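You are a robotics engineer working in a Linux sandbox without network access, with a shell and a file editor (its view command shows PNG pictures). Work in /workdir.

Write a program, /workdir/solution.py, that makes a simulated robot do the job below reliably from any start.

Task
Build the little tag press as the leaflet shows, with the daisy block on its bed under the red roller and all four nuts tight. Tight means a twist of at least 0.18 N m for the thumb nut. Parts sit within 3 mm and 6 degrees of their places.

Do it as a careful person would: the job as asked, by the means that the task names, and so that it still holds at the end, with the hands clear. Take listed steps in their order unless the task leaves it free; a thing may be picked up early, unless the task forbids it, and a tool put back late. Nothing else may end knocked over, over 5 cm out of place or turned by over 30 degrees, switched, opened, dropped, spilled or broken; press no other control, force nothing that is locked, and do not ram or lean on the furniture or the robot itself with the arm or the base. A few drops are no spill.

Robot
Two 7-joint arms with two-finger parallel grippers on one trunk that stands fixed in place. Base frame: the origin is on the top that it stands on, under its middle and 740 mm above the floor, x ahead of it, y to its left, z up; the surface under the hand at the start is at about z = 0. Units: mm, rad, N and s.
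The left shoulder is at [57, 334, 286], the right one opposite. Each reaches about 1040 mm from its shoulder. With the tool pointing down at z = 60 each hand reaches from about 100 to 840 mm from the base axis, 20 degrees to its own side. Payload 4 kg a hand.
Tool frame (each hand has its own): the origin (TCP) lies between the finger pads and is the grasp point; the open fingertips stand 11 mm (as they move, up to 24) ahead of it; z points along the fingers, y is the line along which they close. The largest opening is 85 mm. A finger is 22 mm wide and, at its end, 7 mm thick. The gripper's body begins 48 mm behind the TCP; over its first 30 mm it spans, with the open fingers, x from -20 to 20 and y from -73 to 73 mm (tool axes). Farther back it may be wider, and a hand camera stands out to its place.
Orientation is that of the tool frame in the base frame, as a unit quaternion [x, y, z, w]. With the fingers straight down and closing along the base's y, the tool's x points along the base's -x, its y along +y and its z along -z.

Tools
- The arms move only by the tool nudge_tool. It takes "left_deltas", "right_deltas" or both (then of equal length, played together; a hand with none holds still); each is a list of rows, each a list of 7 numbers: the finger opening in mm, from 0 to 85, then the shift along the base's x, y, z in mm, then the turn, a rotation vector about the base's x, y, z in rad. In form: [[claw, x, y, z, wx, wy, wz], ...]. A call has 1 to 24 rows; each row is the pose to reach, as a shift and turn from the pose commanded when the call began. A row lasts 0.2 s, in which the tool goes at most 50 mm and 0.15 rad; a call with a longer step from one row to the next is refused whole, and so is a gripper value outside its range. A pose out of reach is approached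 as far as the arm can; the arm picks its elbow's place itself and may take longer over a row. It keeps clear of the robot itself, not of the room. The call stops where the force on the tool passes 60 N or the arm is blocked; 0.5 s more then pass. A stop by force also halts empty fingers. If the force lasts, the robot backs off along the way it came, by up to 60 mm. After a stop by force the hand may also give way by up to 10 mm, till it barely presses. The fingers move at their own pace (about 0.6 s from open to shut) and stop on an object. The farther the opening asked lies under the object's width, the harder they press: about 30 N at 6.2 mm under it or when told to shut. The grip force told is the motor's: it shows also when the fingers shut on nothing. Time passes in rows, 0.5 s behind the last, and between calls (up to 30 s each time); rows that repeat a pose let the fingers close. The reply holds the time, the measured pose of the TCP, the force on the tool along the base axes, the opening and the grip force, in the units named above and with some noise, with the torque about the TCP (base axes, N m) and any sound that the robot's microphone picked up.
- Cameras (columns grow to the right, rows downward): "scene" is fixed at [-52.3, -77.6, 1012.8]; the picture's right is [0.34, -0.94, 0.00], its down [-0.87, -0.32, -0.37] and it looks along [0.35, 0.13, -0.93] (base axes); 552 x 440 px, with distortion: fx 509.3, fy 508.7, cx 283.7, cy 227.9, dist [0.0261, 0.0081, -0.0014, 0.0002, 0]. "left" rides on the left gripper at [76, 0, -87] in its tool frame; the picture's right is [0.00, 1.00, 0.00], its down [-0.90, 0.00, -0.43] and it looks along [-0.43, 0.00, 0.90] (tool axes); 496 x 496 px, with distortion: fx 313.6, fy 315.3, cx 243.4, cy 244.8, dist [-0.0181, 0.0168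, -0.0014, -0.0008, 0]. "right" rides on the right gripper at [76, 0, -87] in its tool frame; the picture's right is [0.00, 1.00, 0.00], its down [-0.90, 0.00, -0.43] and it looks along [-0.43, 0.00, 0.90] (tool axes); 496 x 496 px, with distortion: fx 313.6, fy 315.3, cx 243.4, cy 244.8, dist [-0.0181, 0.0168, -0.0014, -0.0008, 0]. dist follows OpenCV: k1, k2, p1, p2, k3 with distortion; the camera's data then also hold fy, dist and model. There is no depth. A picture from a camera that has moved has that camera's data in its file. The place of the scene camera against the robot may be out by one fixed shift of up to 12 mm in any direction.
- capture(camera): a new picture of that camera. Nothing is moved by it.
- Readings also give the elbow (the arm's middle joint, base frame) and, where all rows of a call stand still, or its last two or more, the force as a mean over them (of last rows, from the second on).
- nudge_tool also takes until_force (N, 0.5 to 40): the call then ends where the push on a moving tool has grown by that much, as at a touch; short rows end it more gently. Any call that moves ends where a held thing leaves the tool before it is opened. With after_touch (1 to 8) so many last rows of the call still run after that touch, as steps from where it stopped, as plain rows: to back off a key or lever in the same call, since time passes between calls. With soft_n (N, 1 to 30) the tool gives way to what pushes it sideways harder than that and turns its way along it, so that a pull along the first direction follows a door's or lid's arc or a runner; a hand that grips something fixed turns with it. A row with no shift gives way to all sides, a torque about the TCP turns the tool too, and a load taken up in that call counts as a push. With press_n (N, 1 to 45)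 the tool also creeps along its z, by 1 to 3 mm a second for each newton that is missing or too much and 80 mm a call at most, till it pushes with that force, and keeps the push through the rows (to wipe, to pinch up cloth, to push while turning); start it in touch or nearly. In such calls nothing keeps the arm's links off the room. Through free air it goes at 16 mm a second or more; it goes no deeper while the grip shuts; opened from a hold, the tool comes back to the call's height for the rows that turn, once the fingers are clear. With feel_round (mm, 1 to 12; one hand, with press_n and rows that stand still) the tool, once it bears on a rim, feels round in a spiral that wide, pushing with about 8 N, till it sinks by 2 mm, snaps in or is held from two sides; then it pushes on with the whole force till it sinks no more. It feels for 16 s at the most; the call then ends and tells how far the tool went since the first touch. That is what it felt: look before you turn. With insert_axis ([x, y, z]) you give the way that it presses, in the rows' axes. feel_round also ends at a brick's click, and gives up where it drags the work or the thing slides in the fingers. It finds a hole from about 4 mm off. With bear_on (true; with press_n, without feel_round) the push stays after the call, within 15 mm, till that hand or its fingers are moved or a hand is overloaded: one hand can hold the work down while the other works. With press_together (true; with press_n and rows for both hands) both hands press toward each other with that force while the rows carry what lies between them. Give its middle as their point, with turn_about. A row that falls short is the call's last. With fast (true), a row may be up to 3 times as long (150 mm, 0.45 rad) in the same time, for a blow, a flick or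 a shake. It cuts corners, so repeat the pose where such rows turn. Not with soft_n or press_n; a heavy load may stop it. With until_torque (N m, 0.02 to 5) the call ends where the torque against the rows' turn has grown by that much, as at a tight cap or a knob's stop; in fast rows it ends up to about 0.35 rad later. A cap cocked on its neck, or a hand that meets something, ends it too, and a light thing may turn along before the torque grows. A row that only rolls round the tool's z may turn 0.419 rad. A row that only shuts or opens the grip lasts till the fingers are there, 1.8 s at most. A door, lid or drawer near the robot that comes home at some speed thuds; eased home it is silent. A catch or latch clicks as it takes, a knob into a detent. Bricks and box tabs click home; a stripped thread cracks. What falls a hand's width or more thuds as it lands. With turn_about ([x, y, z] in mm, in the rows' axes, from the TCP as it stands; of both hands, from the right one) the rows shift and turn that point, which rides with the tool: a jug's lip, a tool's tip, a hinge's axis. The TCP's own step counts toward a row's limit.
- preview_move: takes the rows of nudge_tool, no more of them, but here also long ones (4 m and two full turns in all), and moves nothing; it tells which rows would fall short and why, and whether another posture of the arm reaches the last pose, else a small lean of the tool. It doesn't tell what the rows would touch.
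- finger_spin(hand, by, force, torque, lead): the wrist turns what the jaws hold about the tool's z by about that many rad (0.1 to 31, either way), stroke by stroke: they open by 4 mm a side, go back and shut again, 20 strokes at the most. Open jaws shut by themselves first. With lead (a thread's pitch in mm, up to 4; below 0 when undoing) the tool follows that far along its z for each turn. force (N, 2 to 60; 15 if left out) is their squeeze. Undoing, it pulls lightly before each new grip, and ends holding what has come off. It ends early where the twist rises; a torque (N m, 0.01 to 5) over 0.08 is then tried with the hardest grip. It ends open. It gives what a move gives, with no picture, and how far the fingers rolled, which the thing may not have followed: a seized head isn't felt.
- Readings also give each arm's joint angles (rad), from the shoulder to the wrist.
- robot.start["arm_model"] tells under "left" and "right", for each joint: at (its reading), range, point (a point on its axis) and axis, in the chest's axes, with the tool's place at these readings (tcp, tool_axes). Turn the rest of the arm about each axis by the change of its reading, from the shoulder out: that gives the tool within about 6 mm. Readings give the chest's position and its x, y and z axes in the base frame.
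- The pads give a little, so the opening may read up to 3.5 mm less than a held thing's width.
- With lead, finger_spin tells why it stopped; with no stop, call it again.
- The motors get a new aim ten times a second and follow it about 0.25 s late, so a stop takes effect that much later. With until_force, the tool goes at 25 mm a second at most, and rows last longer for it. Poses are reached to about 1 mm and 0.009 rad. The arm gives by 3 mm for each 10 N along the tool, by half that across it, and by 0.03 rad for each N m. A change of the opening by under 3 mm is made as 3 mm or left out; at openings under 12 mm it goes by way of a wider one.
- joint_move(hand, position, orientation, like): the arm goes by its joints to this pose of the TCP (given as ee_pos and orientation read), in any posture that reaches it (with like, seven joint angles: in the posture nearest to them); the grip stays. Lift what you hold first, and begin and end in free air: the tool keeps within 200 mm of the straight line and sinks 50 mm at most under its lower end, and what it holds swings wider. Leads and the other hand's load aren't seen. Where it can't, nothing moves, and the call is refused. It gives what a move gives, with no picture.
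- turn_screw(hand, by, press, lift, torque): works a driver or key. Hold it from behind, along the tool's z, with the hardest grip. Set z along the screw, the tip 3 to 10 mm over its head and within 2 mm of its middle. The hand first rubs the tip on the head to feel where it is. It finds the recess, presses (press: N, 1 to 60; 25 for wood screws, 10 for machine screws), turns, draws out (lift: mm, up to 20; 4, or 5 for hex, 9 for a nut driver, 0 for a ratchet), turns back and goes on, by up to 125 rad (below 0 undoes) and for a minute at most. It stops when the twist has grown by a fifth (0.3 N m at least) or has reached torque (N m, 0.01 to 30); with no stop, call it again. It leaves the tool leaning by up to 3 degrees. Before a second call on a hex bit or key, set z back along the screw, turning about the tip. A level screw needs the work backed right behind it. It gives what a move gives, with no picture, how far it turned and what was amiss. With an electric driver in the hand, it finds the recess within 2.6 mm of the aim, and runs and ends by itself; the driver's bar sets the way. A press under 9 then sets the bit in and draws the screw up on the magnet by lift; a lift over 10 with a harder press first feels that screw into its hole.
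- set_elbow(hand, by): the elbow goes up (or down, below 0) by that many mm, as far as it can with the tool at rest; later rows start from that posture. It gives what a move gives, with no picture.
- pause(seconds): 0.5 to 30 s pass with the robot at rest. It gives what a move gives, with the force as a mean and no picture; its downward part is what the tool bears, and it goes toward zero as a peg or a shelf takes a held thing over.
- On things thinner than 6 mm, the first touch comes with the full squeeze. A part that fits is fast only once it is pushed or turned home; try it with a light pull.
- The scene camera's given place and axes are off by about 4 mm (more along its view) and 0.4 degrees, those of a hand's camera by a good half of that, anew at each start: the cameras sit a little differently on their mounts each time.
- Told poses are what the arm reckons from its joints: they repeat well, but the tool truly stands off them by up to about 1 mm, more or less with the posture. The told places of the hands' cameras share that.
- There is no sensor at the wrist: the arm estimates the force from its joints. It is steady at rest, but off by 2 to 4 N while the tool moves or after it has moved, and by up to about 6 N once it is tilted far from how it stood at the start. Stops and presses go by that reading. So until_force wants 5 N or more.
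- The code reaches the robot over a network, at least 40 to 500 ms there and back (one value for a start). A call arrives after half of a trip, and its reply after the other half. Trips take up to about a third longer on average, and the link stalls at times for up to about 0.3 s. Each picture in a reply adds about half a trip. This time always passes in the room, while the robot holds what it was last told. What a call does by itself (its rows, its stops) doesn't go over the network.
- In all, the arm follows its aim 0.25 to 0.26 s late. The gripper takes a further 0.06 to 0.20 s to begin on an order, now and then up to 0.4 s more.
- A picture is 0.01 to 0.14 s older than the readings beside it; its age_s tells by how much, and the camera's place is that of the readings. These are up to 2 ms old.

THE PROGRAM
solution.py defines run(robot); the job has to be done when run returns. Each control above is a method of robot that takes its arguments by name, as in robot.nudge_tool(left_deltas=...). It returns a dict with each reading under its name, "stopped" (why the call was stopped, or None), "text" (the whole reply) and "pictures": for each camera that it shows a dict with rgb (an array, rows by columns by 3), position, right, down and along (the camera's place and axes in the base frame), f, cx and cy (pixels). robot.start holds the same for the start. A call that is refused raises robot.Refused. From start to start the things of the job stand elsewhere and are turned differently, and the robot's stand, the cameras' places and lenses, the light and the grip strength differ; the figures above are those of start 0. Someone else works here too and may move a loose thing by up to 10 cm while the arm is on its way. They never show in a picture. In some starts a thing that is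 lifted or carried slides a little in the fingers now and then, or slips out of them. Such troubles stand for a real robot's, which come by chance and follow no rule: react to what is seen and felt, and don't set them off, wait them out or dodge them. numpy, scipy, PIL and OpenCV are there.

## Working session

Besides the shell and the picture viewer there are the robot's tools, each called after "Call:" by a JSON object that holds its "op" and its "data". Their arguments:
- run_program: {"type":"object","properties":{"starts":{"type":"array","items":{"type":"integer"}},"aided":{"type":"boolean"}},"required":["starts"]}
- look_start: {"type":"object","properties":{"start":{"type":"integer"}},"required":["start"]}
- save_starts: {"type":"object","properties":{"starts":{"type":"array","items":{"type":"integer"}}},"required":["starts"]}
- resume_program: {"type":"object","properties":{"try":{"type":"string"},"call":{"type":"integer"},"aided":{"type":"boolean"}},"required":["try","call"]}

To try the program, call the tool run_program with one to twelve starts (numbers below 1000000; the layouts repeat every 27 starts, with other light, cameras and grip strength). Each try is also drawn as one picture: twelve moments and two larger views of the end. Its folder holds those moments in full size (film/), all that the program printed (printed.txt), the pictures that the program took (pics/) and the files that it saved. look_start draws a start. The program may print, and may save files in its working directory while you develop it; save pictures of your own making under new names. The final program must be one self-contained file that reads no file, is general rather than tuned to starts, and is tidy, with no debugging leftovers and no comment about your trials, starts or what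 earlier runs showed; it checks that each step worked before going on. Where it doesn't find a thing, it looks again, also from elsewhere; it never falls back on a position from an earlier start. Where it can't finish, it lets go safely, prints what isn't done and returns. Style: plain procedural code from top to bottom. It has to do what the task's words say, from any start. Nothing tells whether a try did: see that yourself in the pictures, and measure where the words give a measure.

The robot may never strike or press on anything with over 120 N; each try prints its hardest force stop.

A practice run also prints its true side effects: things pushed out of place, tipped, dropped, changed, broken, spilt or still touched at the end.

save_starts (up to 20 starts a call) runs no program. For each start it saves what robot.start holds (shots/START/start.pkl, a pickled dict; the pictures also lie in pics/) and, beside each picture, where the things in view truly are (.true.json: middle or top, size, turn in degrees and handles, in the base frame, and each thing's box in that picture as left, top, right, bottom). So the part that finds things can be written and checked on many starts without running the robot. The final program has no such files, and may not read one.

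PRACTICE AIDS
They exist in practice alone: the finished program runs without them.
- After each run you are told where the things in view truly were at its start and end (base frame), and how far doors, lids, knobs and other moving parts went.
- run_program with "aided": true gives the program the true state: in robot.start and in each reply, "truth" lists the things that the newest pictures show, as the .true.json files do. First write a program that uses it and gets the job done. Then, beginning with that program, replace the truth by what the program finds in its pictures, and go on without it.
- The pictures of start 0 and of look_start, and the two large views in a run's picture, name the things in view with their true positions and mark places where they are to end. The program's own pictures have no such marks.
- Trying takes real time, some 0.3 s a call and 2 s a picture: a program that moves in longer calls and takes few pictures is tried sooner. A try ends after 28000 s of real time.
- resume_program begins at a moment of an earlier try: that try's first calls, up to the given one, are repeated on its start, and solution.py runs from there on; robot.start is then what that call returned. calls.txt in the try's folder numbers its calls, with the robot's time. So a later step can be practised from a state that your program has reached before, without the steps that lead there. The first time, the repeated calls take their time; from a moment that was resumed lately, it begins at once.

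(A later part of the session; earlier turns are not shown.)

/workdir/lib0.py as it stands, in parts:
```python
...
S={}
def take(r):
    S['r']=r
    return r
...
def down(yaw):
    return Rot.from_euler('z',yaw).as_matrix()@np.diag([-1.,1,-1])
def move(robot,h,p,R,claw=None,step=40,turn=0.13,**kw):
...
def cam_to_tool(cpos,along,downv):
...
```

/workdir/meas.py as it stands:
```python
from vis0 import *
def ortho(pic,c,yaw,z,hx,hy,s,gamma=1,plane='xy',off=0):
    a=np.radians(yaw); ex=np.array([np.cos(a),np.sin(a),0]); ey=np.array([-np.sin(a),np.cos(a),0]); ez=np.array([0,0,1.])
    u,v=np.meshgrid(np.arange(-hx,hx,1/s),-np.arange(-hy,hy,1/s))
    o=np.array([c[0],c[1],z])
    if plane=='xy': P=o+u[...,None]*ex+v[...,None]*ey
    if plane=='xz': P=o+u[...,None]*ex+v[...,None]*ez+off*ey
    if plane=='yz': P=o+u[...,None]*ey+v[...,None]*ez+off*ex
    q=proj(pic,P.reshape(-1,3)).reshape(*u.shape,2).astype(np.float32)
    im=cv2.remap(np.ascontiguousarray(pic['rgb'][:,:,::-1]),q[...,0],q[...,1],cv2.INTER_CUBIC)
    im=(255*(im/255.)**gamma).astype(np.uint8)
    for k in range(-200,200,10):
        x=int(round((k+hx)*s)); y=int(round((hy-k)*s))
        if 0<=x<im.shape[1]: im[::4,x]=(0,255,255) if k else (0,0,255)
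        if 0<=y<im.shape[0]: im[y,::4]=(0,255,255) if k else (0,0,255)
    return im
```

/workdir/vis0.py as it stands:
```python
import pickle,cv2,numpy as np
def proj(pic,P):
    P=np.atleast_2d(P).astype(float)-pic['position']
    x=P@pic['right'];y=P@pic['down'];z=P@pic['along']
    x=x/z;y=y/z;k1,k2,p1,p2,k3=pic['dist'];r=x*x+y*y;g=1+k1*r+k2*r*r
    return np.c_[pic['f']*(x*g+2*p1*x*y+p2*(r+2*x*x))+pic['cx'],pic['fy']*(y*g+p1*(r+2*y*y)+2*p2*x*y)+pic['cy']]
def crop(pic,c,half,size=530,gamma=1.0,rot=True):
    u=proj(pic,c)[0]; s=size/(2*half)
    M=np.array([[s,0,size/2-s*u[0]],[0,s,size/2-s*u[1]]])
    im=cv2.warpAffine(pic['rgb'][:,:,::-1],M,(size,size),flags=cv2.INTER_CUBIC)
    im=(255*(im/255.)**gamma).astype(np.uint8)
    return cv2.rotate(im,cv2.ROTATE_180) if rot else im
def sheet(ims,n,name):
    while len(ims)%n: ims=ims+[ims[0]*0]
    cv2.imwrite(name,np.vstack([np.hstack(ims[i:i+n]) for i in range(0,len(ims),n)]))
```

View /workdir/v/a.png

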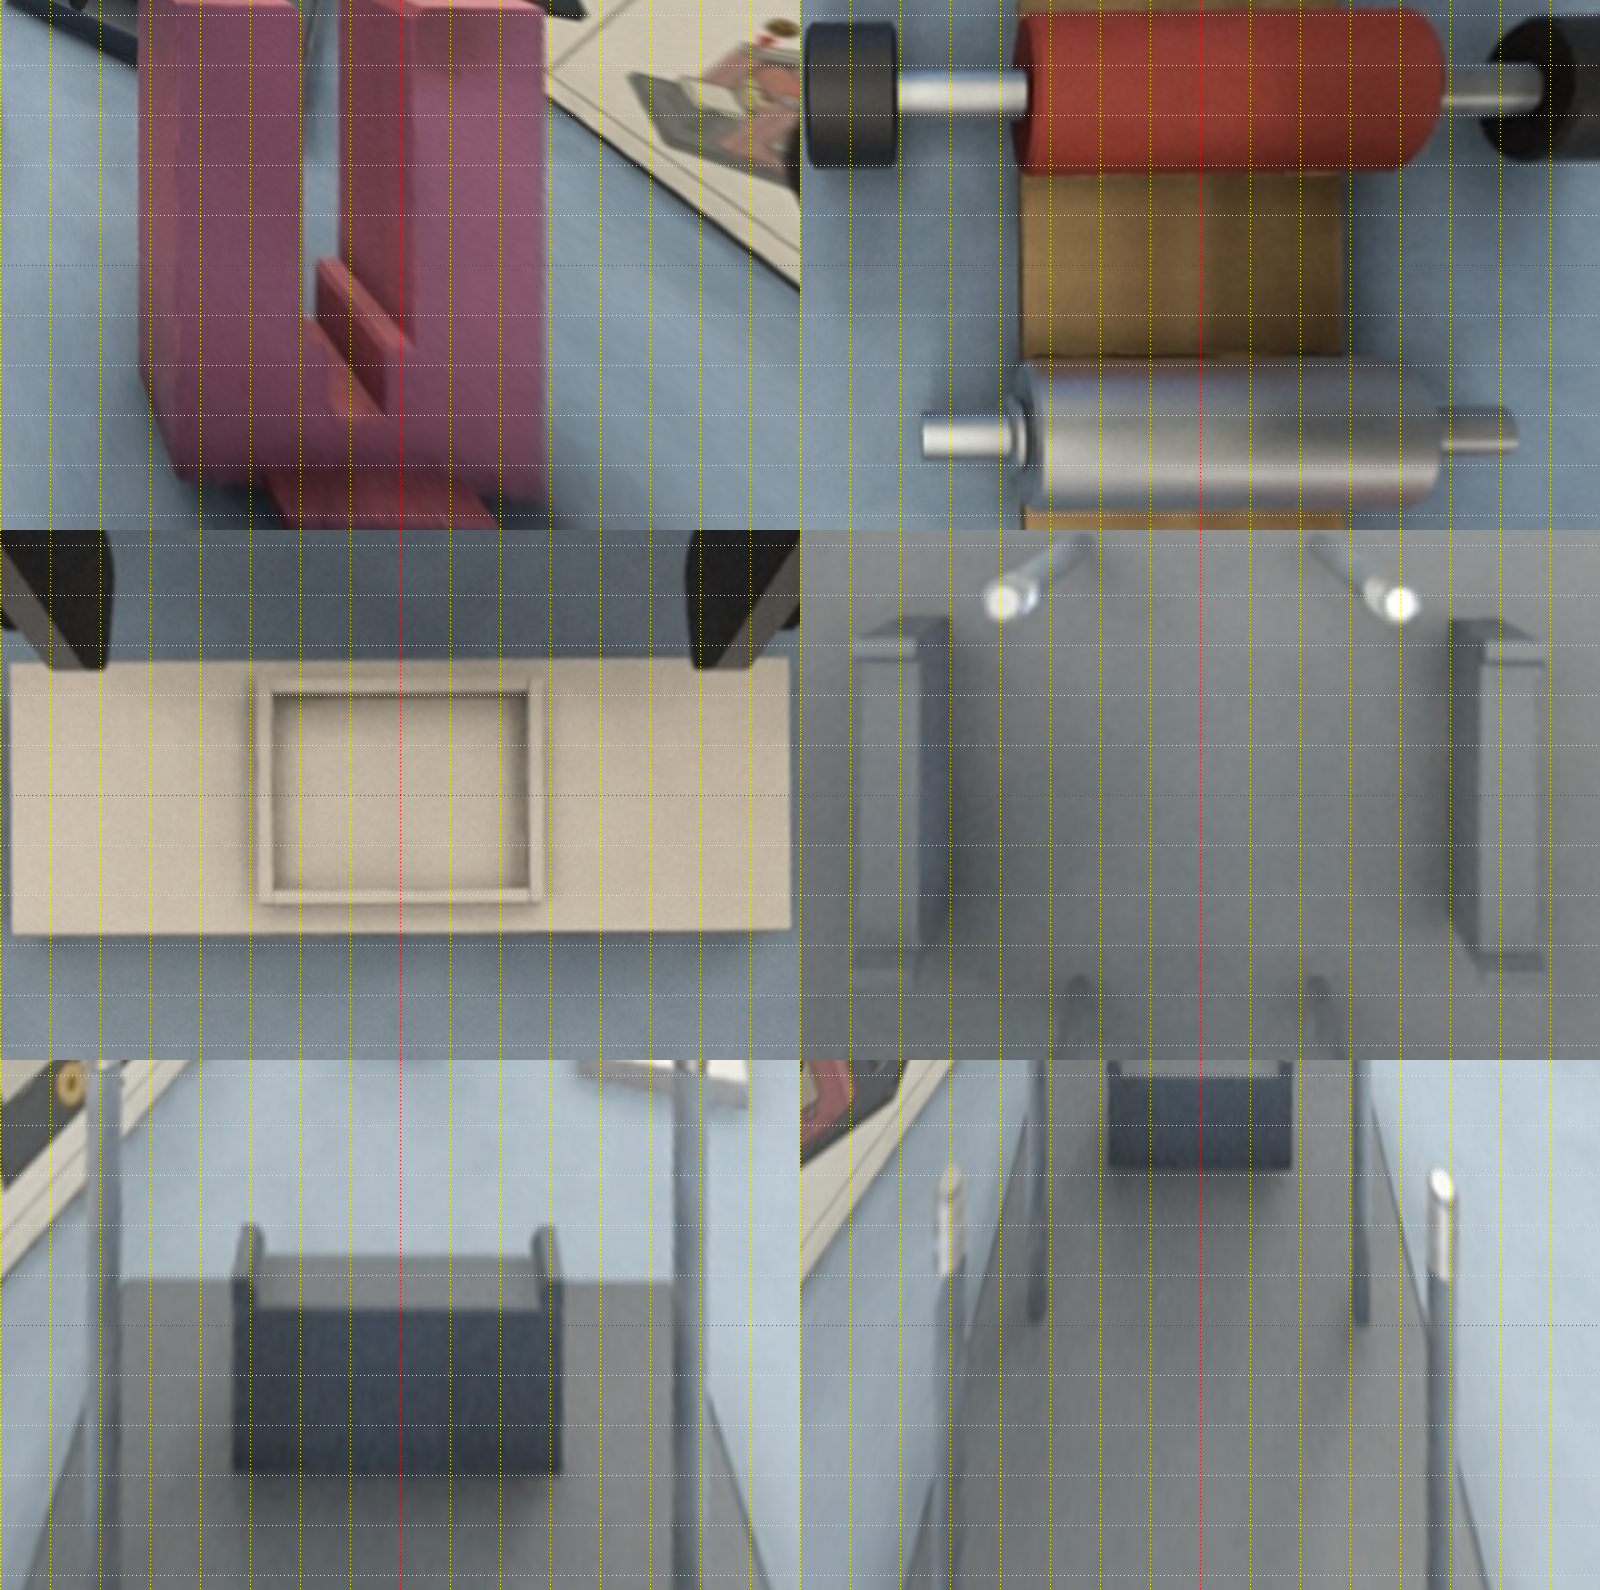

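```bash
cd /workdir; cat > eng0.py <<'E'
import numpy as np, cv2
from scipy.spatial.transform import Rotation as Rot
from vis0 import proj
def lift(p2, axis, h):
    p2=np.atleast_2d(p2); return np.insert(p2, axis, h, axis=1)
def prism(poly, axis, lo, hi, gap=2.0):
    poly=np.array(poly,float); nxt=np.roll(poly,-1,0); d=nxt-poly
    L=np.linalg.norm(d,axis=1); n=np.c_[d[:,1],-d[:,0]]/L[:,None]
    n*=np.sign(((poly-poly.mean(0))*n).sum(1))[:,None]
    e=np.eye(3)[axis]; N=lift(n,axis,0)
    planes=np.vstack([np.c_[N,(n*poly).sum(1)],[*e,hi],[*-e,-lo]])
    rows=[]
    def seg(a,b,n1,n2):
        k=max(1,int(np.linalg.norm(b-a)/gap+0.371)); t=(np.arange(k)[:,None]+.5)/k
        for p in a+t*(b-a): rows.append([*p,*((b-a)/np.linalg.norm(b-a)),*n1,*n2,0])
    for i in range(len(poly)):
        seg(lift(poly[i],axis,hi)[0],lift(nxt[i],axis,hi)[0],N[i],e)
        seg(lift(poly[i],axis,lo)[0],lift(nxt[i],axis,lo)[0],N[i],-e)
        seg(lift(poly[i],axis,lo)[0],lift(poly[i],axis,hi)[0],N[i],N[i-1])
    return [planes],rows
def box(x0,x1,y0,y1,z0,z1,gap=2.0):
    (x0,x1),(y0,y1)=sorted((x0,x1)),sorted((y0,y1))
    return prism([(x0,y0),(x1,y0),(x1,y1),(x0,y1)],2,z0,z1,gap)
def ring(c,r,axis,h,side=1,gap=1.5,inward=False):
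    k=max(12,int(2*np.pi*r/gap+.371)); a=np.arange(k)*2*np.pi/k; u=np.c_[np.cos(a),np.sin(a)]
    e=np.eye(3)[axis]*side
    if inward: return [],[[*p,*t,*e,*e,0] for p,t in zip(lift(c+r*u,axis,h),lift(u[:,::-1]*[-1,1],axis,0))]
    return [],[[*p,*t,*n,*e,0] for p,t,n in zip(lift(c+r*u,axis,h),lift(u[:,::-1]*[-1,1],axis,0),lift(u,axis,0))]
def rod(c,r,axis,lo,hi,gap=2.0,rims=True):
    lo,hi=sorted((lo,hi)); c=np.array(c,float)
    a=np.arange(16)*np.pi/8
    pl,_=prism(c+r*np.c_[np.cos(a),np.sin(a)],axis,lo,hi,1e9)
    rows=ring(c,r,axis,hi,1)[1]+ring(c,r,axis,lo,-1)[1] if rims else []
    k=max(1,int((hi-lo)/gap+.371))
    for h in lo+(hi-lo)*(np.arange(k)+.5)/k:
        for s in(-1,1): rows.append([*lift(c,axis,h)[0],*np.eye(3)[axis],0,0,0,0,0,0,s*r])
    return pl,rows
def inside(sol,P,m=0):
    return np.any([np.all(P@s[:,:3].T<s[:,3]-m,1) for s in sol],0)
def shape(*items,keep=None):
    sol=[s for i in items for s in i[0]]; E=np.array([r for i in items for r in i[1]])
    n1,n2=E[:,6:9],E[:,9:12]; c=(n1*n2).sum(1)[:,None]
    ok=(E[:,12]!=0)|~(inside(sol,E[:,:3]+.1*n1-.1*(n2-c*n1))|inside(sol,E[:,:3]+.1*n2-.1*(n1-c*n2)))
    if keep is not None: ok=keep
    return dict(sol=sol,E=E[ok],ok=ok)
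def hidden(sol,P,eye):
    out=np.zeros(len(P),bool); D=eye-P
    for s in sol:
        num=s[:,3]-.12-P@s[:,:3].T; den=D@s[:,:3].T; den=np.where(abs(den)<1e-9,1e-9,den); t=num/den
        out|=np.maximum(np.where(den<0,t,0).max(1),0)<np.where(den>0,t,1).min(1)
    return out
def points(sh,eye):
    E=sh['E']; P=E[:,:3].copy(); T=E[:,3:6]; r=E[:,12:13]
    v=eye-P; v-=T*(v*T).sum(1)[:,None]; L=np.linalg.norm(v,axis=1)[:,None]+1e-9; v/=L
    return P+r*np.sqrt(np.maximum(0,1-(r/L)**2))*np.cross(T,v)+r*r/L*v,T
def prep(pic,sig=0.7):
    im=cv2.GaussianBlur(pic['rgb'].astype(np.float32),(0,0),sig); pic['im']=im
def search(pic,u,n,R):
    s=np.arange(-R-1.5,R+1.51,.5); t=n[:,::-1]*[-1,1]; prof=0
    for o in(-1,0,1):
        q=(u[:,None]+s[None,:,None]*n[:,None]+o*t[:,None]).astype(np.float32)
        prof=prof+cv2.remap(pic['im'],q[...,0],q[...,1],cv2.INTER_CUBIC,borderMode=cv2.BORDER_REPLICATE)/3
    g=np.linalg.norm(prof[:,2:]-prof[:,:-2],axis=2); s=s[2:-2]
    a,b,c=g[:,:-2],g[:,1:-1],g[:,2:]
    val=np.where((b>=a)&(b>c)&(b>2.5),np.sqrt(b)*np.exp(-.5*(s/R)**2),0); k=val.argmax(1); i=np.arange(len(u))
    a,b,c=a[i,k],b[i,k],c[i,k]
    return s[k]+.25*(a-c)/np.minimum(a-2*b+c,-1e-6),np.where(val[i,k]>0,b,0)
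def T6(v):
    M=np.eye(4);M[:3,:3]=Rot.from_rotvec(v[3:]).as_matrix();M[:3,3]=v[:3];return M
def app(M,P): return P@M[:3,:3].T+M[:3,3]
E
cat > dims.py <<'E'
import pickle,sys
from eng0 import *
from vis0 import sheet
from scipy.spatial import cKDTree
PM=(-1,1)
def base(d):
    return [box(-100,100,-70,70,0,d['plate'],4)]+[rod((a*d['sx'],b*d['sy']),d['sr'],2,d['plate'],d['stop'],3,False) for a in PM for b in PM]+\
     [box(a*d['x0'],a*d['x1'],-d['ly'],d['ly'],d['plate'],d['sup']) for a in PM]+[box(a*d['x0'],a*d['x1'],b*d['ly'],b*d['ly1'],d['plate'],d['lip']) for a in PM for b in PM]+[ring(np.array((a*d['sx'],b*d['sy'])),d['tip'],2,138) for a in PM for b in PM]
def frame(d):
    t=d['t'];s=d['slot'];c=d['ch'];n=d['notch'];o=[]
    for a in PM:
        o+=[prism([(a*37,0),(a*37,100),(a*(s+c),100),(a*s,100-d['cz']),(a*s,0)],1,-t,t),prism([(a*s,0),(a*s,d['sh']),(a*(n+d['c2']),d['sh']),(a*n,d['sh']-d['c2']),(a*n,0)],1,-t,t),ring(np.array((a*d['hx'],0)),d['hr'],2,100,inward=True),box(-d['fx'],d['fx'],a*t,a*14,0,d['fz'])]
    return o+[box(-n,n,-t,t,0,d['nz'])]
def bearing(d):
    o=[box(-d['n'],d['n'],-d['t'],d['t'],0,d['nz'])]
    for a in PM:
        o+=[box(a*d['n'],a*d['w'],-d['t'],d['t'],0,d['h'])]+[box(a*d['w'],a*d['W'],b*d['g'],b*d['t'],0,d['h']) for b in PM]
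    return o
def pressure(d):
    o=[box(-d['n'],d['n'],-d['t'],d['t'],d['nz'],d['h'])]
    for a in PM:
        o+=[box(a*d['n'],a*d['w'],-d['t'],d['t'],0,d['h'])]+[box(a*d['w'],a*d['W'],b*d['g'],b*d['t'],0,d['h']) for b in PM]
    return o
def bar(d): return [box(-37,37,-d['t'],d['t'],0,10)]+[ring(np.array((a*d['hx'],0)),d['hr'],2,10,inward=True) for a in PM]
def bed(d): return [box(-80,80,-28,28,0,d['h'])]+[box(a*d['ix'],a*d['ox'],-d['oy'],d['oy'],d['h'],14) for a in PM]+[box(-d['ix'],d['ix'],a*d['iy'],a*d['oy'],d['h'],14) for a in PM]
def daisy(d): return [box(-25,25,-19,19,0,d['h'])]
def nut(d): return [rod((0,0),d['r'],2,d['c'],15),rod((0,0),8,2,0,d['c']),ring(np.zeros(2),d['hr'],2,15,inward=True)]
def steel(d): return [rod((0,20.5),d['r'],0,-d['l'],d['l']),rod((0,20.5),d['cr'],0,-d['cl'],d['cl']),rod((0,20.5),d['ar'],0,-58,58)]
def rubber(d): return [rod((0,21.5),d['r'],0,-d['l'],d['l']),rod((0,21.5),d['ar'],0,-79,79)]+[rod((0,21.5),d['kr'],0,a*d['k'],a*80) for a in PM]
D={'base':dict(plate=12,sx=27,sy=48,sr=3,stop=136,tip=2,x0=54,x1=66,ly=29,ly1=33,sup=52,lip=58),
'frame':dict(t=8,slot=11,ch=2,cz=2,notch=5.5,sh=32,c2=1.5,hx=27,hr=3.6,fx=18,fz=3,nz=19),
'bearing':dict(n=5.5,t=11,nz=44.5,w=10.5,h=50.5,W=15,g=8.7),'pressure':dict(n=5.5,t=11,nz=4,w=10.5,h=19,W=15,g=8.7),
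'bar':dict(t=8,hx=27,hr=3.7),'bed':dict(h=10,ix=26,ox=29,iy=20,oy=23),'daisy':dict(h=16),'nut':dict(r=13,c=4,hr=3),
'steel':dict(r=14.5,l=33,cr=8,cl=37,ar=5),'rubber':dict(r=15.5,l=33,ar=5,kr=14,k=64)}
def run(name,pose,pics,cal,free=True):
    d=D[name];keys=list(d);F=globals()[name];x0=np.array([d[k] for k in keys],float)
    n=len(keys);x=np.r_[x0,np.zeros(6*len(pics))]
    M0=T6([pose[0],pose[1],0,0,0,np.radians(pose[2])])
    def Mi(x,i): return M0@T6(x[n+6*i:n+6*i+6]*[1,1,1,.01,.01,.01])
    for it,R in enumerate([12,9,7,5,4,3,3,2,2,2,1.5,1.5]):
        sh=shape(*F(dict(zip(keys,x[:n]))));shs=[]
        for j in range(n):
            y=x[:n].copy();y[j]+=1e-4;shs.append(shape(*F(dict(zip(keys,y))),keep=sh['ok']))
        A=[];b=[];dr=[]
        for i,pic in enumerate(pics):
            M=Mi(x,i);eye=app(np.linalg.inv(M),pic['position']);P,T=points(sh,eye);v=~hidden(sh['sol'],P,eye)
            u=proj(pic,app(M,P));t=proj(pic,app(M,P+.1*T))-u;L=np.linalg.norm(t,axis=1);t/=L[:,None]+1e-9;nn=t[:,::-1]*[-1,1]
            v&=(u.min(1)>4)&(u.max(1)<492)&~((u[:,1]>292)&(abs(u[:,0]-245)>105))&(u[:,1]<455)&(L>.03)
            if R<4:
                idx=np.flatnonzero(v);pr=cKDTree(u[idx]).query_pairs(4,output_type='ndarray');a,c=idx[pr[:,0]],idx[pr[:,1]]
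                off=abs(((u[a]-u[c])*nn[a]).sum(1));bad=(abs((t[a]*t[c]).sum(1))>.9)&(off>.7)&(off<2.8);v[a[bad]]=False;v[c[bad]]=False
            u=u[v];nn=nn[v];s,g=search(pic,u,nn,R);w=np.minimum(g/15,1)/np.sqrt(1+(s/(R*.3))**2)
            J=np.zeros((len(u),len(x)))
            if R<4.5:
              for j in range(n): J[:,j]=((proj(pic,app(M,points(shs[j],eye)[0][v]))-u)*nn).sum(1)/1e-4
            for j in range(6):
                y=x.copy();y[n+6*i+j]+=1e-4;J[:,n+6*i+j]=((proj(pic,app(Mi(y,i),P[v]))-u)*nn).sum(1)/1e-4
            A.append(J*w[:,None]);b.append(s*w);dr.append((u,nn,s,g))
        W=np.r_[np.full(n,.3),np.tile([.1,.1,.6,3,3,.3],len(pics))]
        A.append(np.diag(W));b.append(W*(np.r_[x0,np.zeros(6*len(pics))]-x))
        A=np.vstack(A);x+=np.linalg.lstsq(A,np.concatenate(b),rcond=None)[0]
    sd=np.sqrt(np.diag(np.linalg.inv(A.T@A)))
    print(name,' '.join(f'{k}={x[j]:.2f}({sd[j]:.1f})' for j,k in enumerate(keys)));print(x[n:].reshape(-1,6).round(1).tolist())
    ims=[]
    for pic,(u,nn,s,g) in zip(pics,dr):
        c=(u.max(0)+u.min(0))/2;k=400/((u.max(0)-u.min(0)).max()+10)
        im=cv2.warpAffine(pic['rgb'][:,:,::-1],np.array([[k,0,200-k*c[0]],[0,k,200-k*c[1]]]),(400,400),flags=cv2.INTER_CUBIC)
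        for q,ss,gg in zip((u-c)*k+200,s,g): cv2.circle(im,(int(q[0]*16),int(q[1]*16)),14,(0,255,0) if gg>0 and abs(ss)<.7 else (0,0,255),-1,cv2.LINE_AA,4)
        ims.append(im)
    return ims
if __name__=='__main__':
    P=pickle.load(open('runs/005_start0/parts.pkl','rb'))
    for p in P: prep(p)
    ims=[]
    for name,pose,idx in [('base',(347,102,113),[14,15,16]),('frame',(356,307,-25),[2,3]),('bearing',(198,91,-158),[12]),('bearing',(427,-102,-63),[21]),('pressure',(186,169,-26),[9,10]),('bar',(257,292,86),[4,5]),('bed',(344,-180,-83),[17,18]),('daisy',(566,-200,84),[19,20]),('nut',(240,-84,0),[24,25]),('steel',(273,428,1),[6,7]),('rubber',(272,496,1),[6])]:
        ims+=run(name,pose,[P[i] for i in idx],None)
    sheet(ims,4,'v/a.png')
E
time python3 dims.py
```

```text
base plate=14.28(0.3) sx=27.03(0.1) sy=50.07(0.1) sr=2.80(0.0) stop=136.00(3.3) tip=1.90(0.1) x0=56.42(0.1) x1=67.79(0.1) ly=30.74(0.1) ly1=33.86(0.1) sup=50.91(0.2) lip=57.43(0.4)
[[-0.3, -2.3, -0.0, -0.2, 0.2, -0.5], [-2.1, -1.0, 0.2, -0.1, 0.2, -0.6], [-1.6, -1.0, 0.6, -0.1, 0.4, -0.6]]Traceback (most recent call last):
  File "/workdir/dims.py", line 76, in <module>
    ims+=run(name,pose,[P[i] for i in idx],None)
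         ~~~^^^^^^^^^^^^^^^^^^^^^^^^^^^^^^^^^^^^
  File "/workdir/dims.py", line 43, in run
    y=x[:n].copy();y[j]+=1e-4;shs.append(shape(*F(dict(zip(keys,y))),keep=sh['ok']))
                                         ~~~~~^^^^^^^^^^^^^^^^^^^^^^^^^^^^^^^^^^^^^
  File "/workdir/eng0.py", line 45, in shape
    return dict(sol=sol,E=E[ok],ok=ok)
                          ~^^^^
IndexError: boolean index did not match indexed array along axis 0; size of axis is 1098 but size of corresponding boolean axis is 1096

real	0m9.988s
user	0m11.498s
sys	0m0.674s
```

View /workdir/v/a.png

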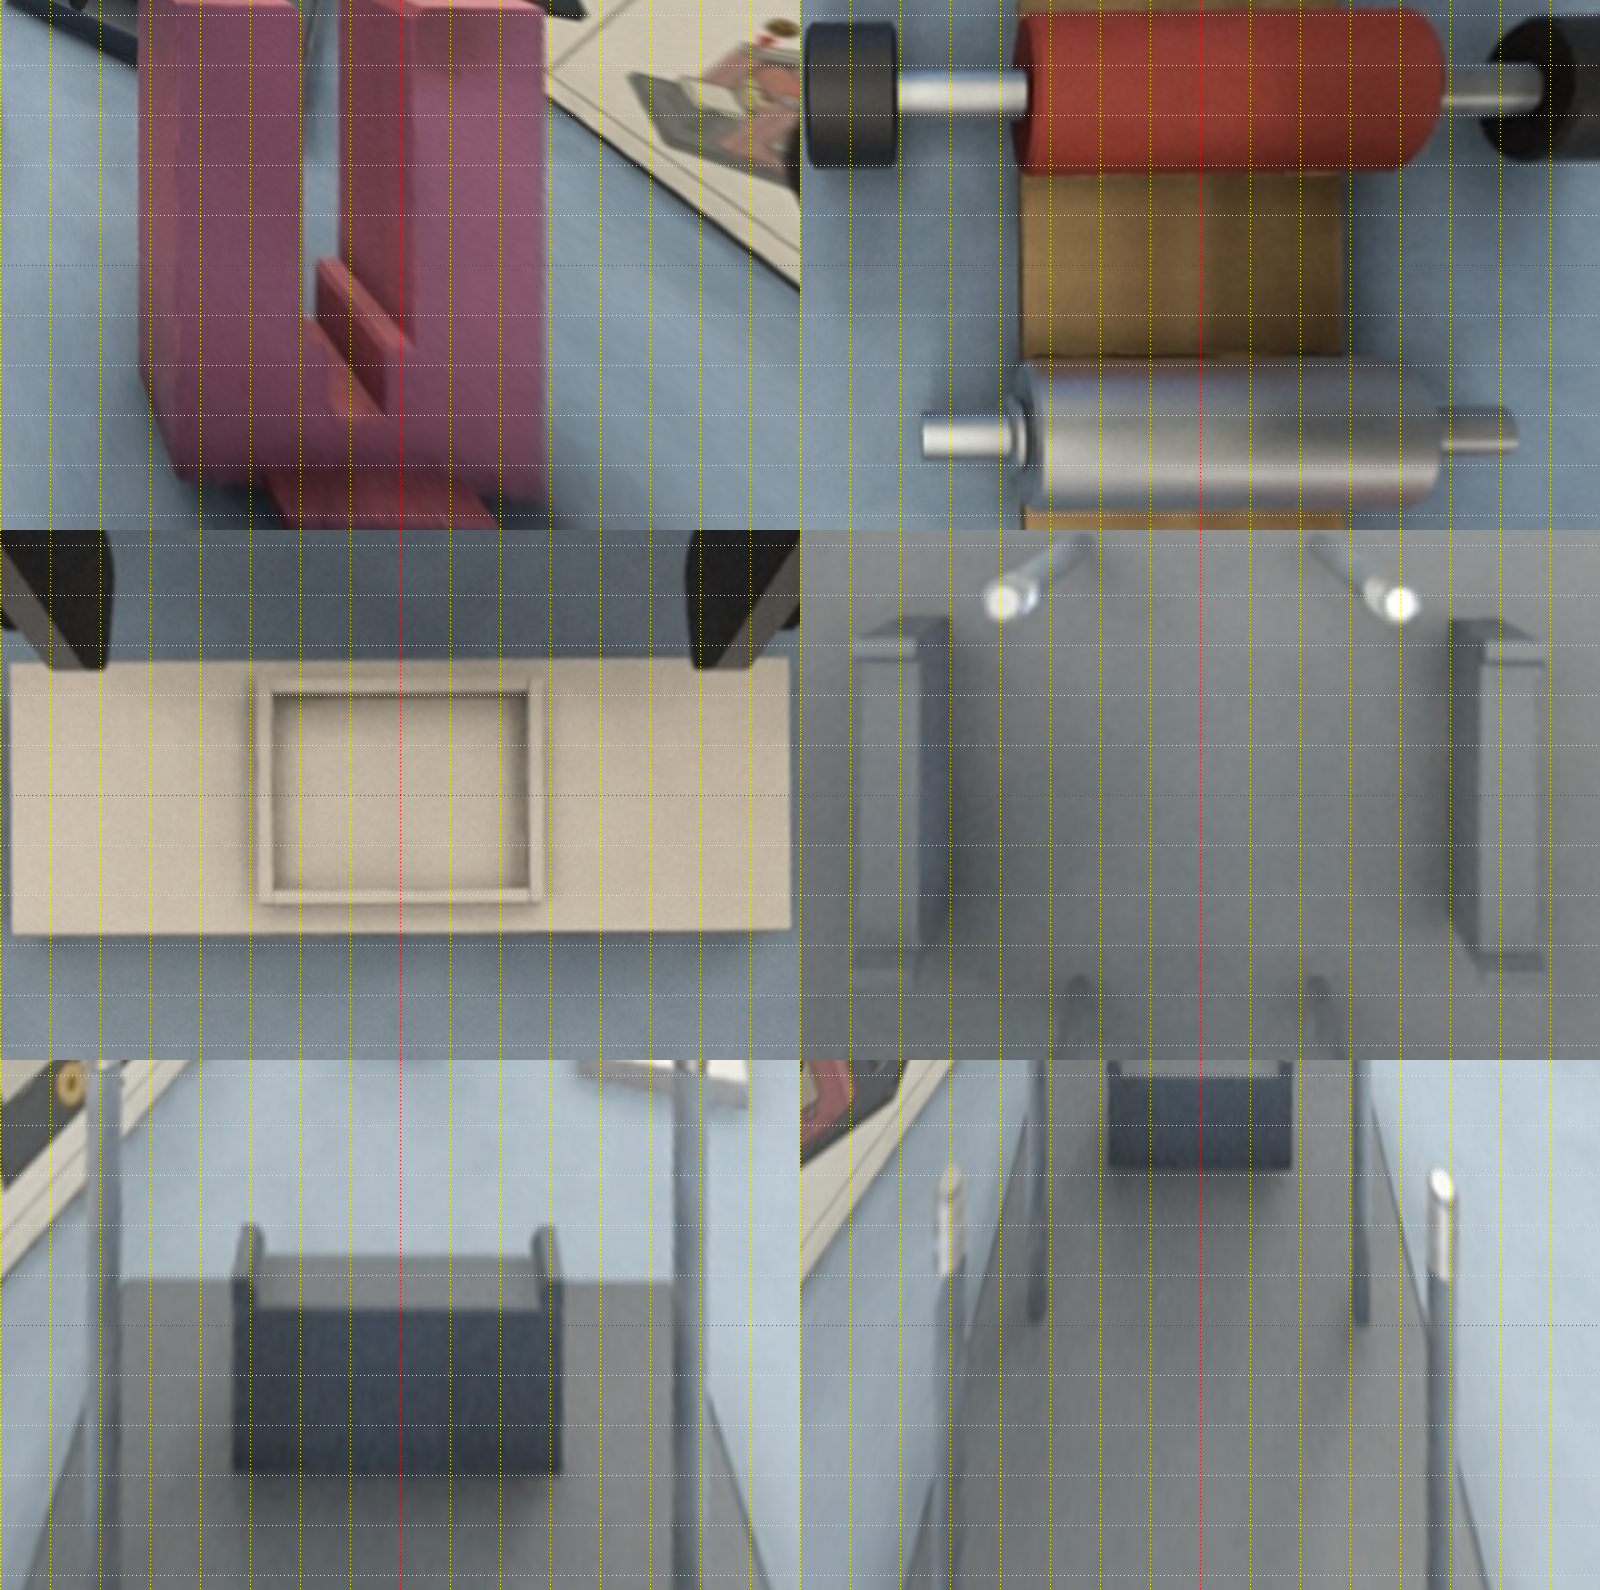

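```bash
cd /workdir; python3 - <<'E'
s=open('dims.py').read()
s=s.replace("y=x[:n].copy();y[j]+=1e-4;shs.append(shape(*F(dict(zip(keys,y))),keep=sh['ok']))","y=x[:n].copy();y[j]+=1e-6;shs.append(shape(*F(dict(zip(keys,y))),keep=sh['ok']))")
s=s.replace("points(shs[j],eye)[0][v]))-u)*nn).sum(1)/1e-4","points(shs[j],eye)[0][v]))-u)*nn).sum(1)/1e-6")
s=s.replace("plate=12,sx=27,sy=48","plate=14,sx=27,sy=50").replace("x0=54,x1=66,ly=29,ly1=33,sup=52,lip=58","x0=56,x1=68,ly=30,ly1=34,sup=51,lip=57")
s=s.replace("400,400","320,320").replace("k=400/","k=320/").replace("200-k*","160-k*").replace("*k+200","*k+160").replace("sheet(ims,4","sheet(ims,5")
open('dims.py','w').write(s)
E
time python3 dims.py
```

```text
base plate=14.30(0.3) sx=27.04(0.1) sy=50.09(0.1) sr=2.80(0.0) stop=136.00(3.3) tip=1.90(0.1) x0=56.43(0.1) x1=67.81(0.1) ly=30.75(0.1) ly1=33.87(0.1) sup=50.88(0.2) lip=57.39(0.4)
[[-0.3, -2.3, -0.0, -0.2, 0.2, -0.5], [-2.1, -1.0, 0.1, -0.1, 0.2, -0.6], [-1.6, -1.0, 0.5, -0.1, 0.4, -0.6]]
frame t=7.80(0.1) slot=10.61(0.1) ch=2.49(0.2) cz=-0.41(0.5) notch=4.89(0.4) sh=32.50(0.6) c2=2.47(0.2) hx=27.04(0.2) hr=3.59(0.1) fx=19.27(0.4) fz=3.11(0.9) nz=15.81(1.5)
[[-4.9, -3.7, -1.3, -0.0, -0.2, 2.9], [-3.1, -3.7, -0.4, 0.1, 0.2, 1.7]]
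bearing n=5.50(0.1) t=10.96(0.2) nz=43.57(0.9) w=10.52(0.2) h=49.67(0.8) W=14.89(0.2) g=8.57(0.2)
[[0.0, 1.0, -0.1, 0.0, 0.0, -0.2]]
bearing n=5.30(0.2) t=10.80(0.3) nz=44.69(0.7) w=10.53(0.2) h=50.72(0.9) W=15.06(0.2) g=9.74(1.2)
[[-0.2, -0.1, 0.1, -0.0, -0.1, -0.6]]
pressure n=5.45(0.3) t=10.95(0.1) nz=4.22(0.6) w=10.34(0.1) h=18.50(0.4) W=14.87(0.1) g=8.66(0.1)
[[1.7, 0.1, -0.1, -0.0, 0.0, 0.2], [0.6, -1.7, 0.1, 0.0, -0.0, 0.1]]
bar t=7.71(0.0) hx=27.18(0.1) hr=3.85(0.1)
[[0.5, -1.5, -2.0, 0.1, 0.0, -0.6], [-1.6, -0.3, -0.6, -0.0, -0.1, -0.6]]
bed h=9.87(0.1) ix=25.76(0.1) ox=28.48(0.1) iy=19.88(0.1) oy=22.34(0.1)
[[-0.0, 0.9, 0.1, -0.0, -0.0, 0.7], [0.9, 0.4, -0.2, 0.1, 0.0, 0.7]]
daisy h=15.21(0.2)
[[0.4, -1.0, -0.0, 0.0, 0.0, -0.3], [0.7, -0.8, 0.4, -0.2, 0.0, -0.1]]
nut r=12.79(0.1) c=5.53(0.5) hr=3.10(0.1)
[[0.2, -0.7, -0.1, -0.0, -0.0, -0.0], [0.1, 0.3, 0.1, -0.0, -0.0, 0.0]]
steel r=14.73(0.1) l=36.19(0.2) cr=6.59(0.6) cl=38.10(0.3) ar=4.20(0.1)
[[0.9, 0.6, 1.2, -0.0, 0.0, 0.2], [1.0, -0.7, -0.1, 0.0, -0.0, -0.9]]
rubber r=15.99(0.1) l=33.29(0.2) ar=4.68(0.2) kr=14.14(0.1) k=62.75(0.1)
[[1.8, 0.5, -1.0, 0.0, 0.0, -0.6]]
real	0m21.631s
user	0m24.863s
sys	0m0.580s
```

View /workdir/v/a.png

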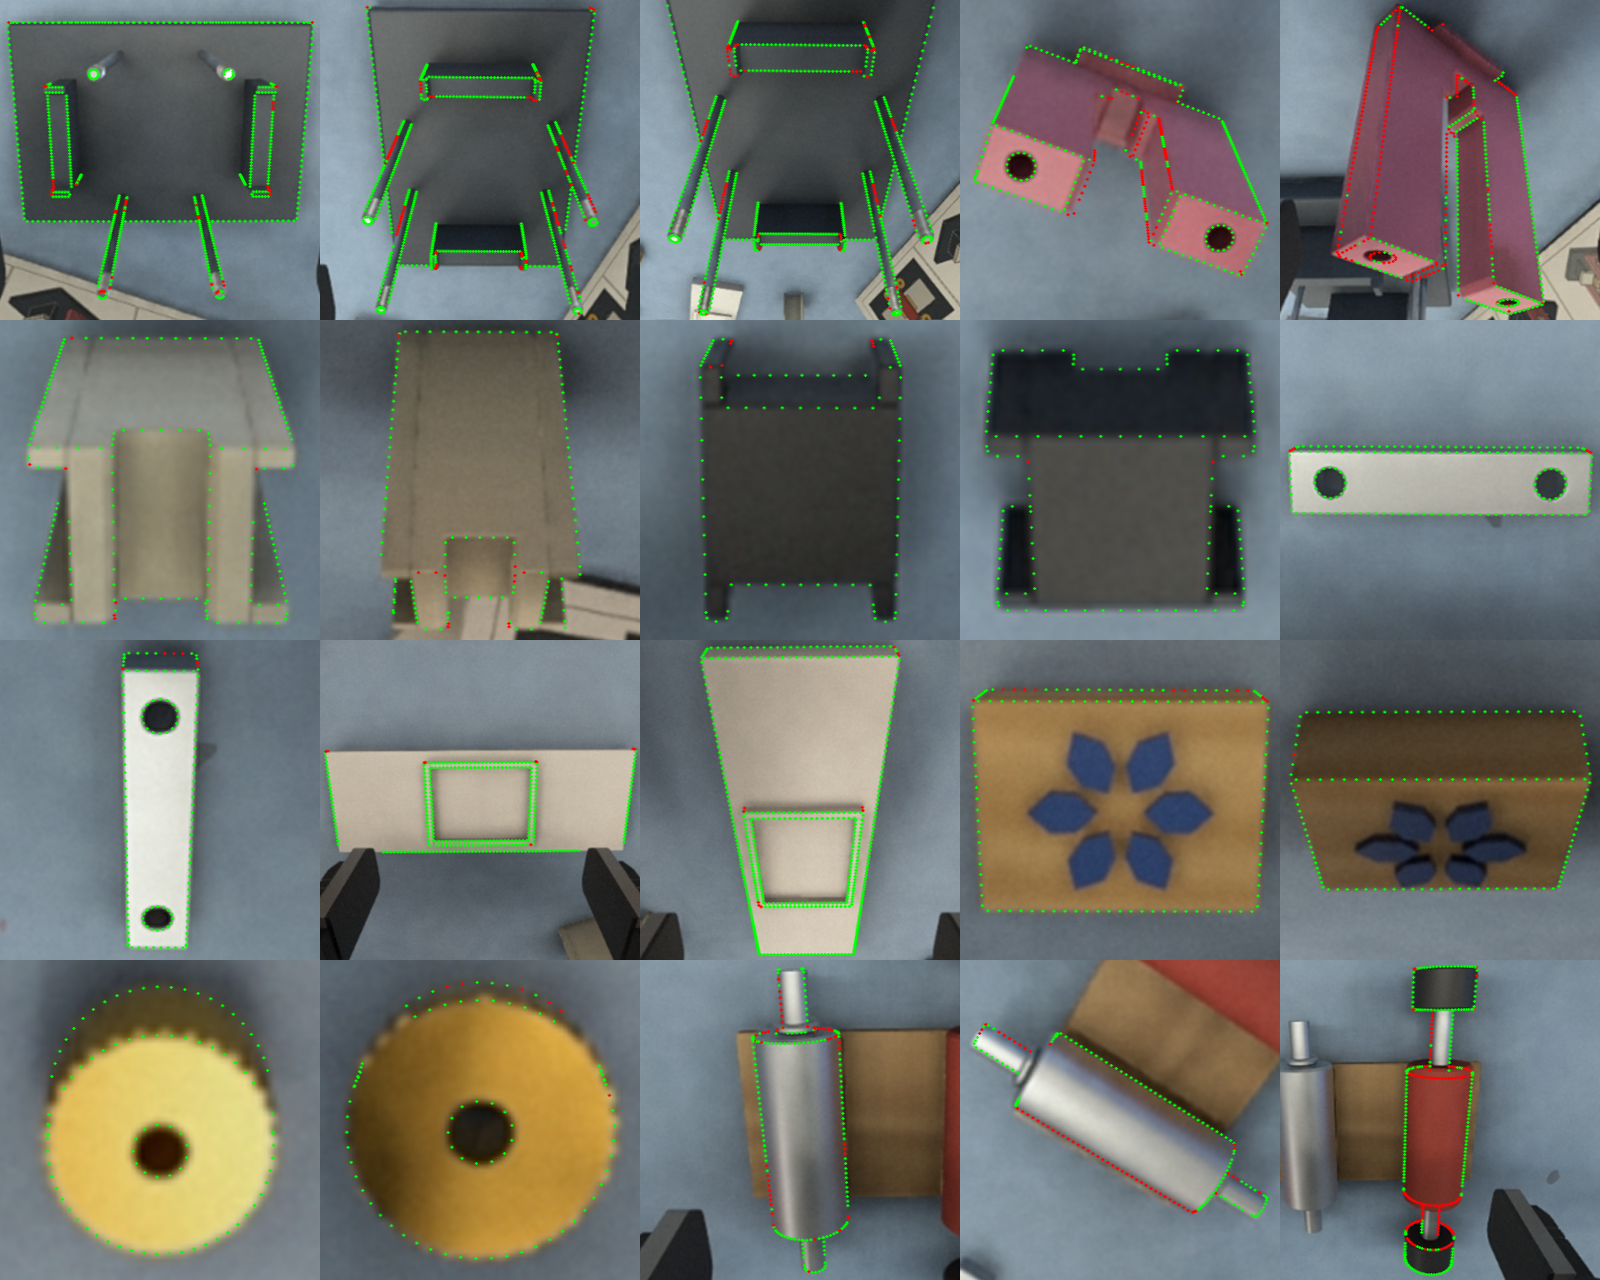

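```bash
cd /workdir; cat > d2.py <<'E'
from dims import *
P=pickle.load(open('runs/005_start0/parts.pkl','rb'))
for p in P: prep(p)
D['rubber'].update(l=37,k=65,r=15.5);D['steel'].update(l=36,cl=41,cr=8)
D['frame'].update(sh=33,nz=19.5,fx=19)
ims=[]
for name,pose,idx in [('frame',(350,305,-23),[0,2,3]),('steel',(273,428,1),[6,7,8]),('rubber',(272,496,1),[6,7,8])]:
    ims+=run(name,pose,[P[i] for i in idx],None)
sheet(ims,5,'v/a.png')
E
python3 d2.py
```

```text
frame t=7.84(0.0) slot=11.22(0.1) ch=1.54(0.1) cz=2.90(0.2) notch=5.71(0.2) sh=33.13(0.4) c2=2.49(0.2) hx=27.09(0.1) hr=3.62(0.1) fx=19.41(0.3) fz=3.56(0.4) nz=15.43(1.0)
[[-0.1, 2.6, -0.1, -0.1, 0.1, -0.8], [-0.4, 0.7, -1.3, 0.1, -0.1, -0.8], [-0.1, 1.5, 0.1, -0.1, -0.1, -0.6]]
steel r=14.13(0.1) l=36.39(0.1) cr=6.74(0.4) cl=38.58(0.2) ar=4.33(0.1)
[[1.0, 0.6, 1.6, -0.0, 0.1, 0.7], [0.9, -0.1, -0.3, -0.0, -0.0, -0.7], [0.8, -0.0, 0.0, -0.0, -0.0, -0.6]]
rubber r=15.96(0.1) l=37.34(0.1) ar=3.33(0.1) kr=14.20(0.1) k=63.85(0.1)
[[1.8, 0.7, -1.4, -0.0, -0.3, -0.8], [1.2, -1.5, -1.4, 0.0, 0.0, -0.8], [1.1, -1.4, -1.1, 0.0, 0.0, -0.8]]
```

View /workdir/v/a.png

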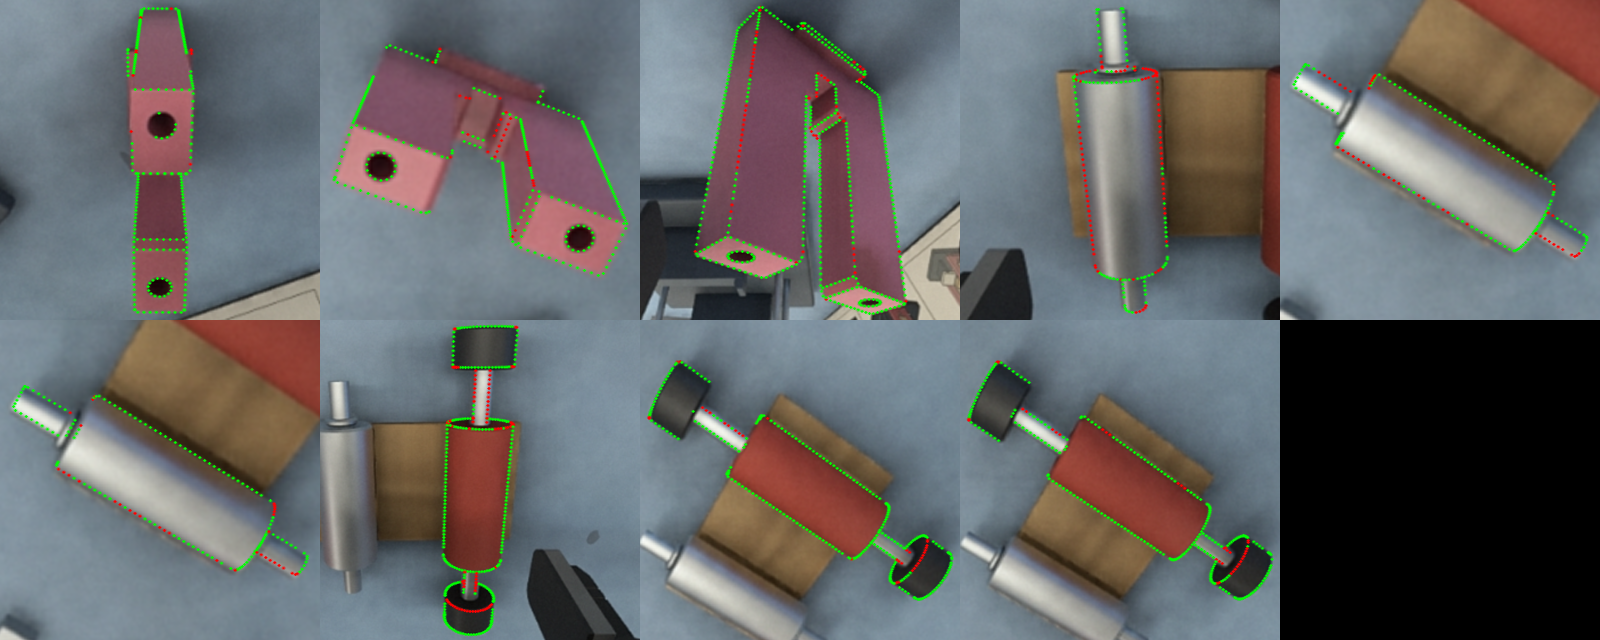

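```bash
cd /workdir
cat > ex1.py <<'E'
def jm(robot,h,p,R):
    try:
        r=take(robot.joint_move(hand=h,position=[float(x) for x in p],orientation=[float(x) for x in Rot.from_matrix(R).as_quat()]))
        print('jm',h,p,pose(h)[0],r[h+'_joint angles'],r['t'])
    except robot.Refused as e: print('refused',e)
def shot(robot,h,pics,**kw):
    pic=robot.capture(camera=h)['pictures'][h]; pic['L']=pose('left');pic['R']=pose('right');pic['r']={k:v for k,v in S['r'].items() if k!='pictures'};pic.update(kw);pics.append(pic)
def run(robot):
    take(robot.start)
    pics=[]
    move(robot,'right',[450,-150,400],down(0),85)
    move(robot,'left',[450,280,480],down(0),85)
    p,R=cam_to_tool([450,130,470],[0,-1,-0.1],[0,0,1]); jm(robot,'left',p,R)
    shot(robot,'left',pics)
    move(robot,'right',[450,-150,400],down(np.pi/2),85)
    for c in (85,74,56,30,16,0):
        take(robot.nudge_tool(right_deltas=[[c,0,0,0,0,0,0]]*4)); shot(robot,'left',pics); shot(robot,'right',pics)
    move(robot,'right',[450,-350,400],down(0),85)
    jm(robot,'left',[450,280,400],down(0))
    for h,sg in(('left',1),('right',-1)):
        move(robot,h,[300,150*sg,300],down(np.pi*0.5),85)
        move(robot,h,[250,100*sg,300],down(np.pi+.4*sg),85); shot(robot,h,pics)
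        move(robot,h,[300,330*sg,300],down(np.pi),85); shot(robot,h,pics)
        move(robot,h,[400,330*sg,350],down(np.pi*0.5),85)
    h='left'
    move(robot,h,[400,100,300],down(1.),85)
    p0,R0=pose(h); cmd=np.zeros(3)
    for d in [(0,0,0),(0,0,0),(.3,0,0),(.3,0,0),(.3,0,0),(.3,0,0),(-.3,0,0),(-.3,0,0),(-.3,0,0),(-.3,0,0),(-1,0,0),(0,1,0),(0,-1,0),(0,0,-10),(0,0,-10),(0,0,-30),(0,0,-30),(0,0,40),(0,0,40),(0,0,0),(5,0,0),(-5,0,0)]:
        cmd+=d
        r=take(robot.nudge_tool(left_deltas=[[85,*d,0,0,0]]))
        p,R=pose(h); print(d,p-p0-cmd,Rot.from_matrix(R@R0.T).as_rotvec()*1000,r['left_ft_force'],r['t'])
    pickle.dump(pics,open('rob.pkl','wb'))
E
cat lib0.py ex1.py > solution.py
```

```text
(no output)
```

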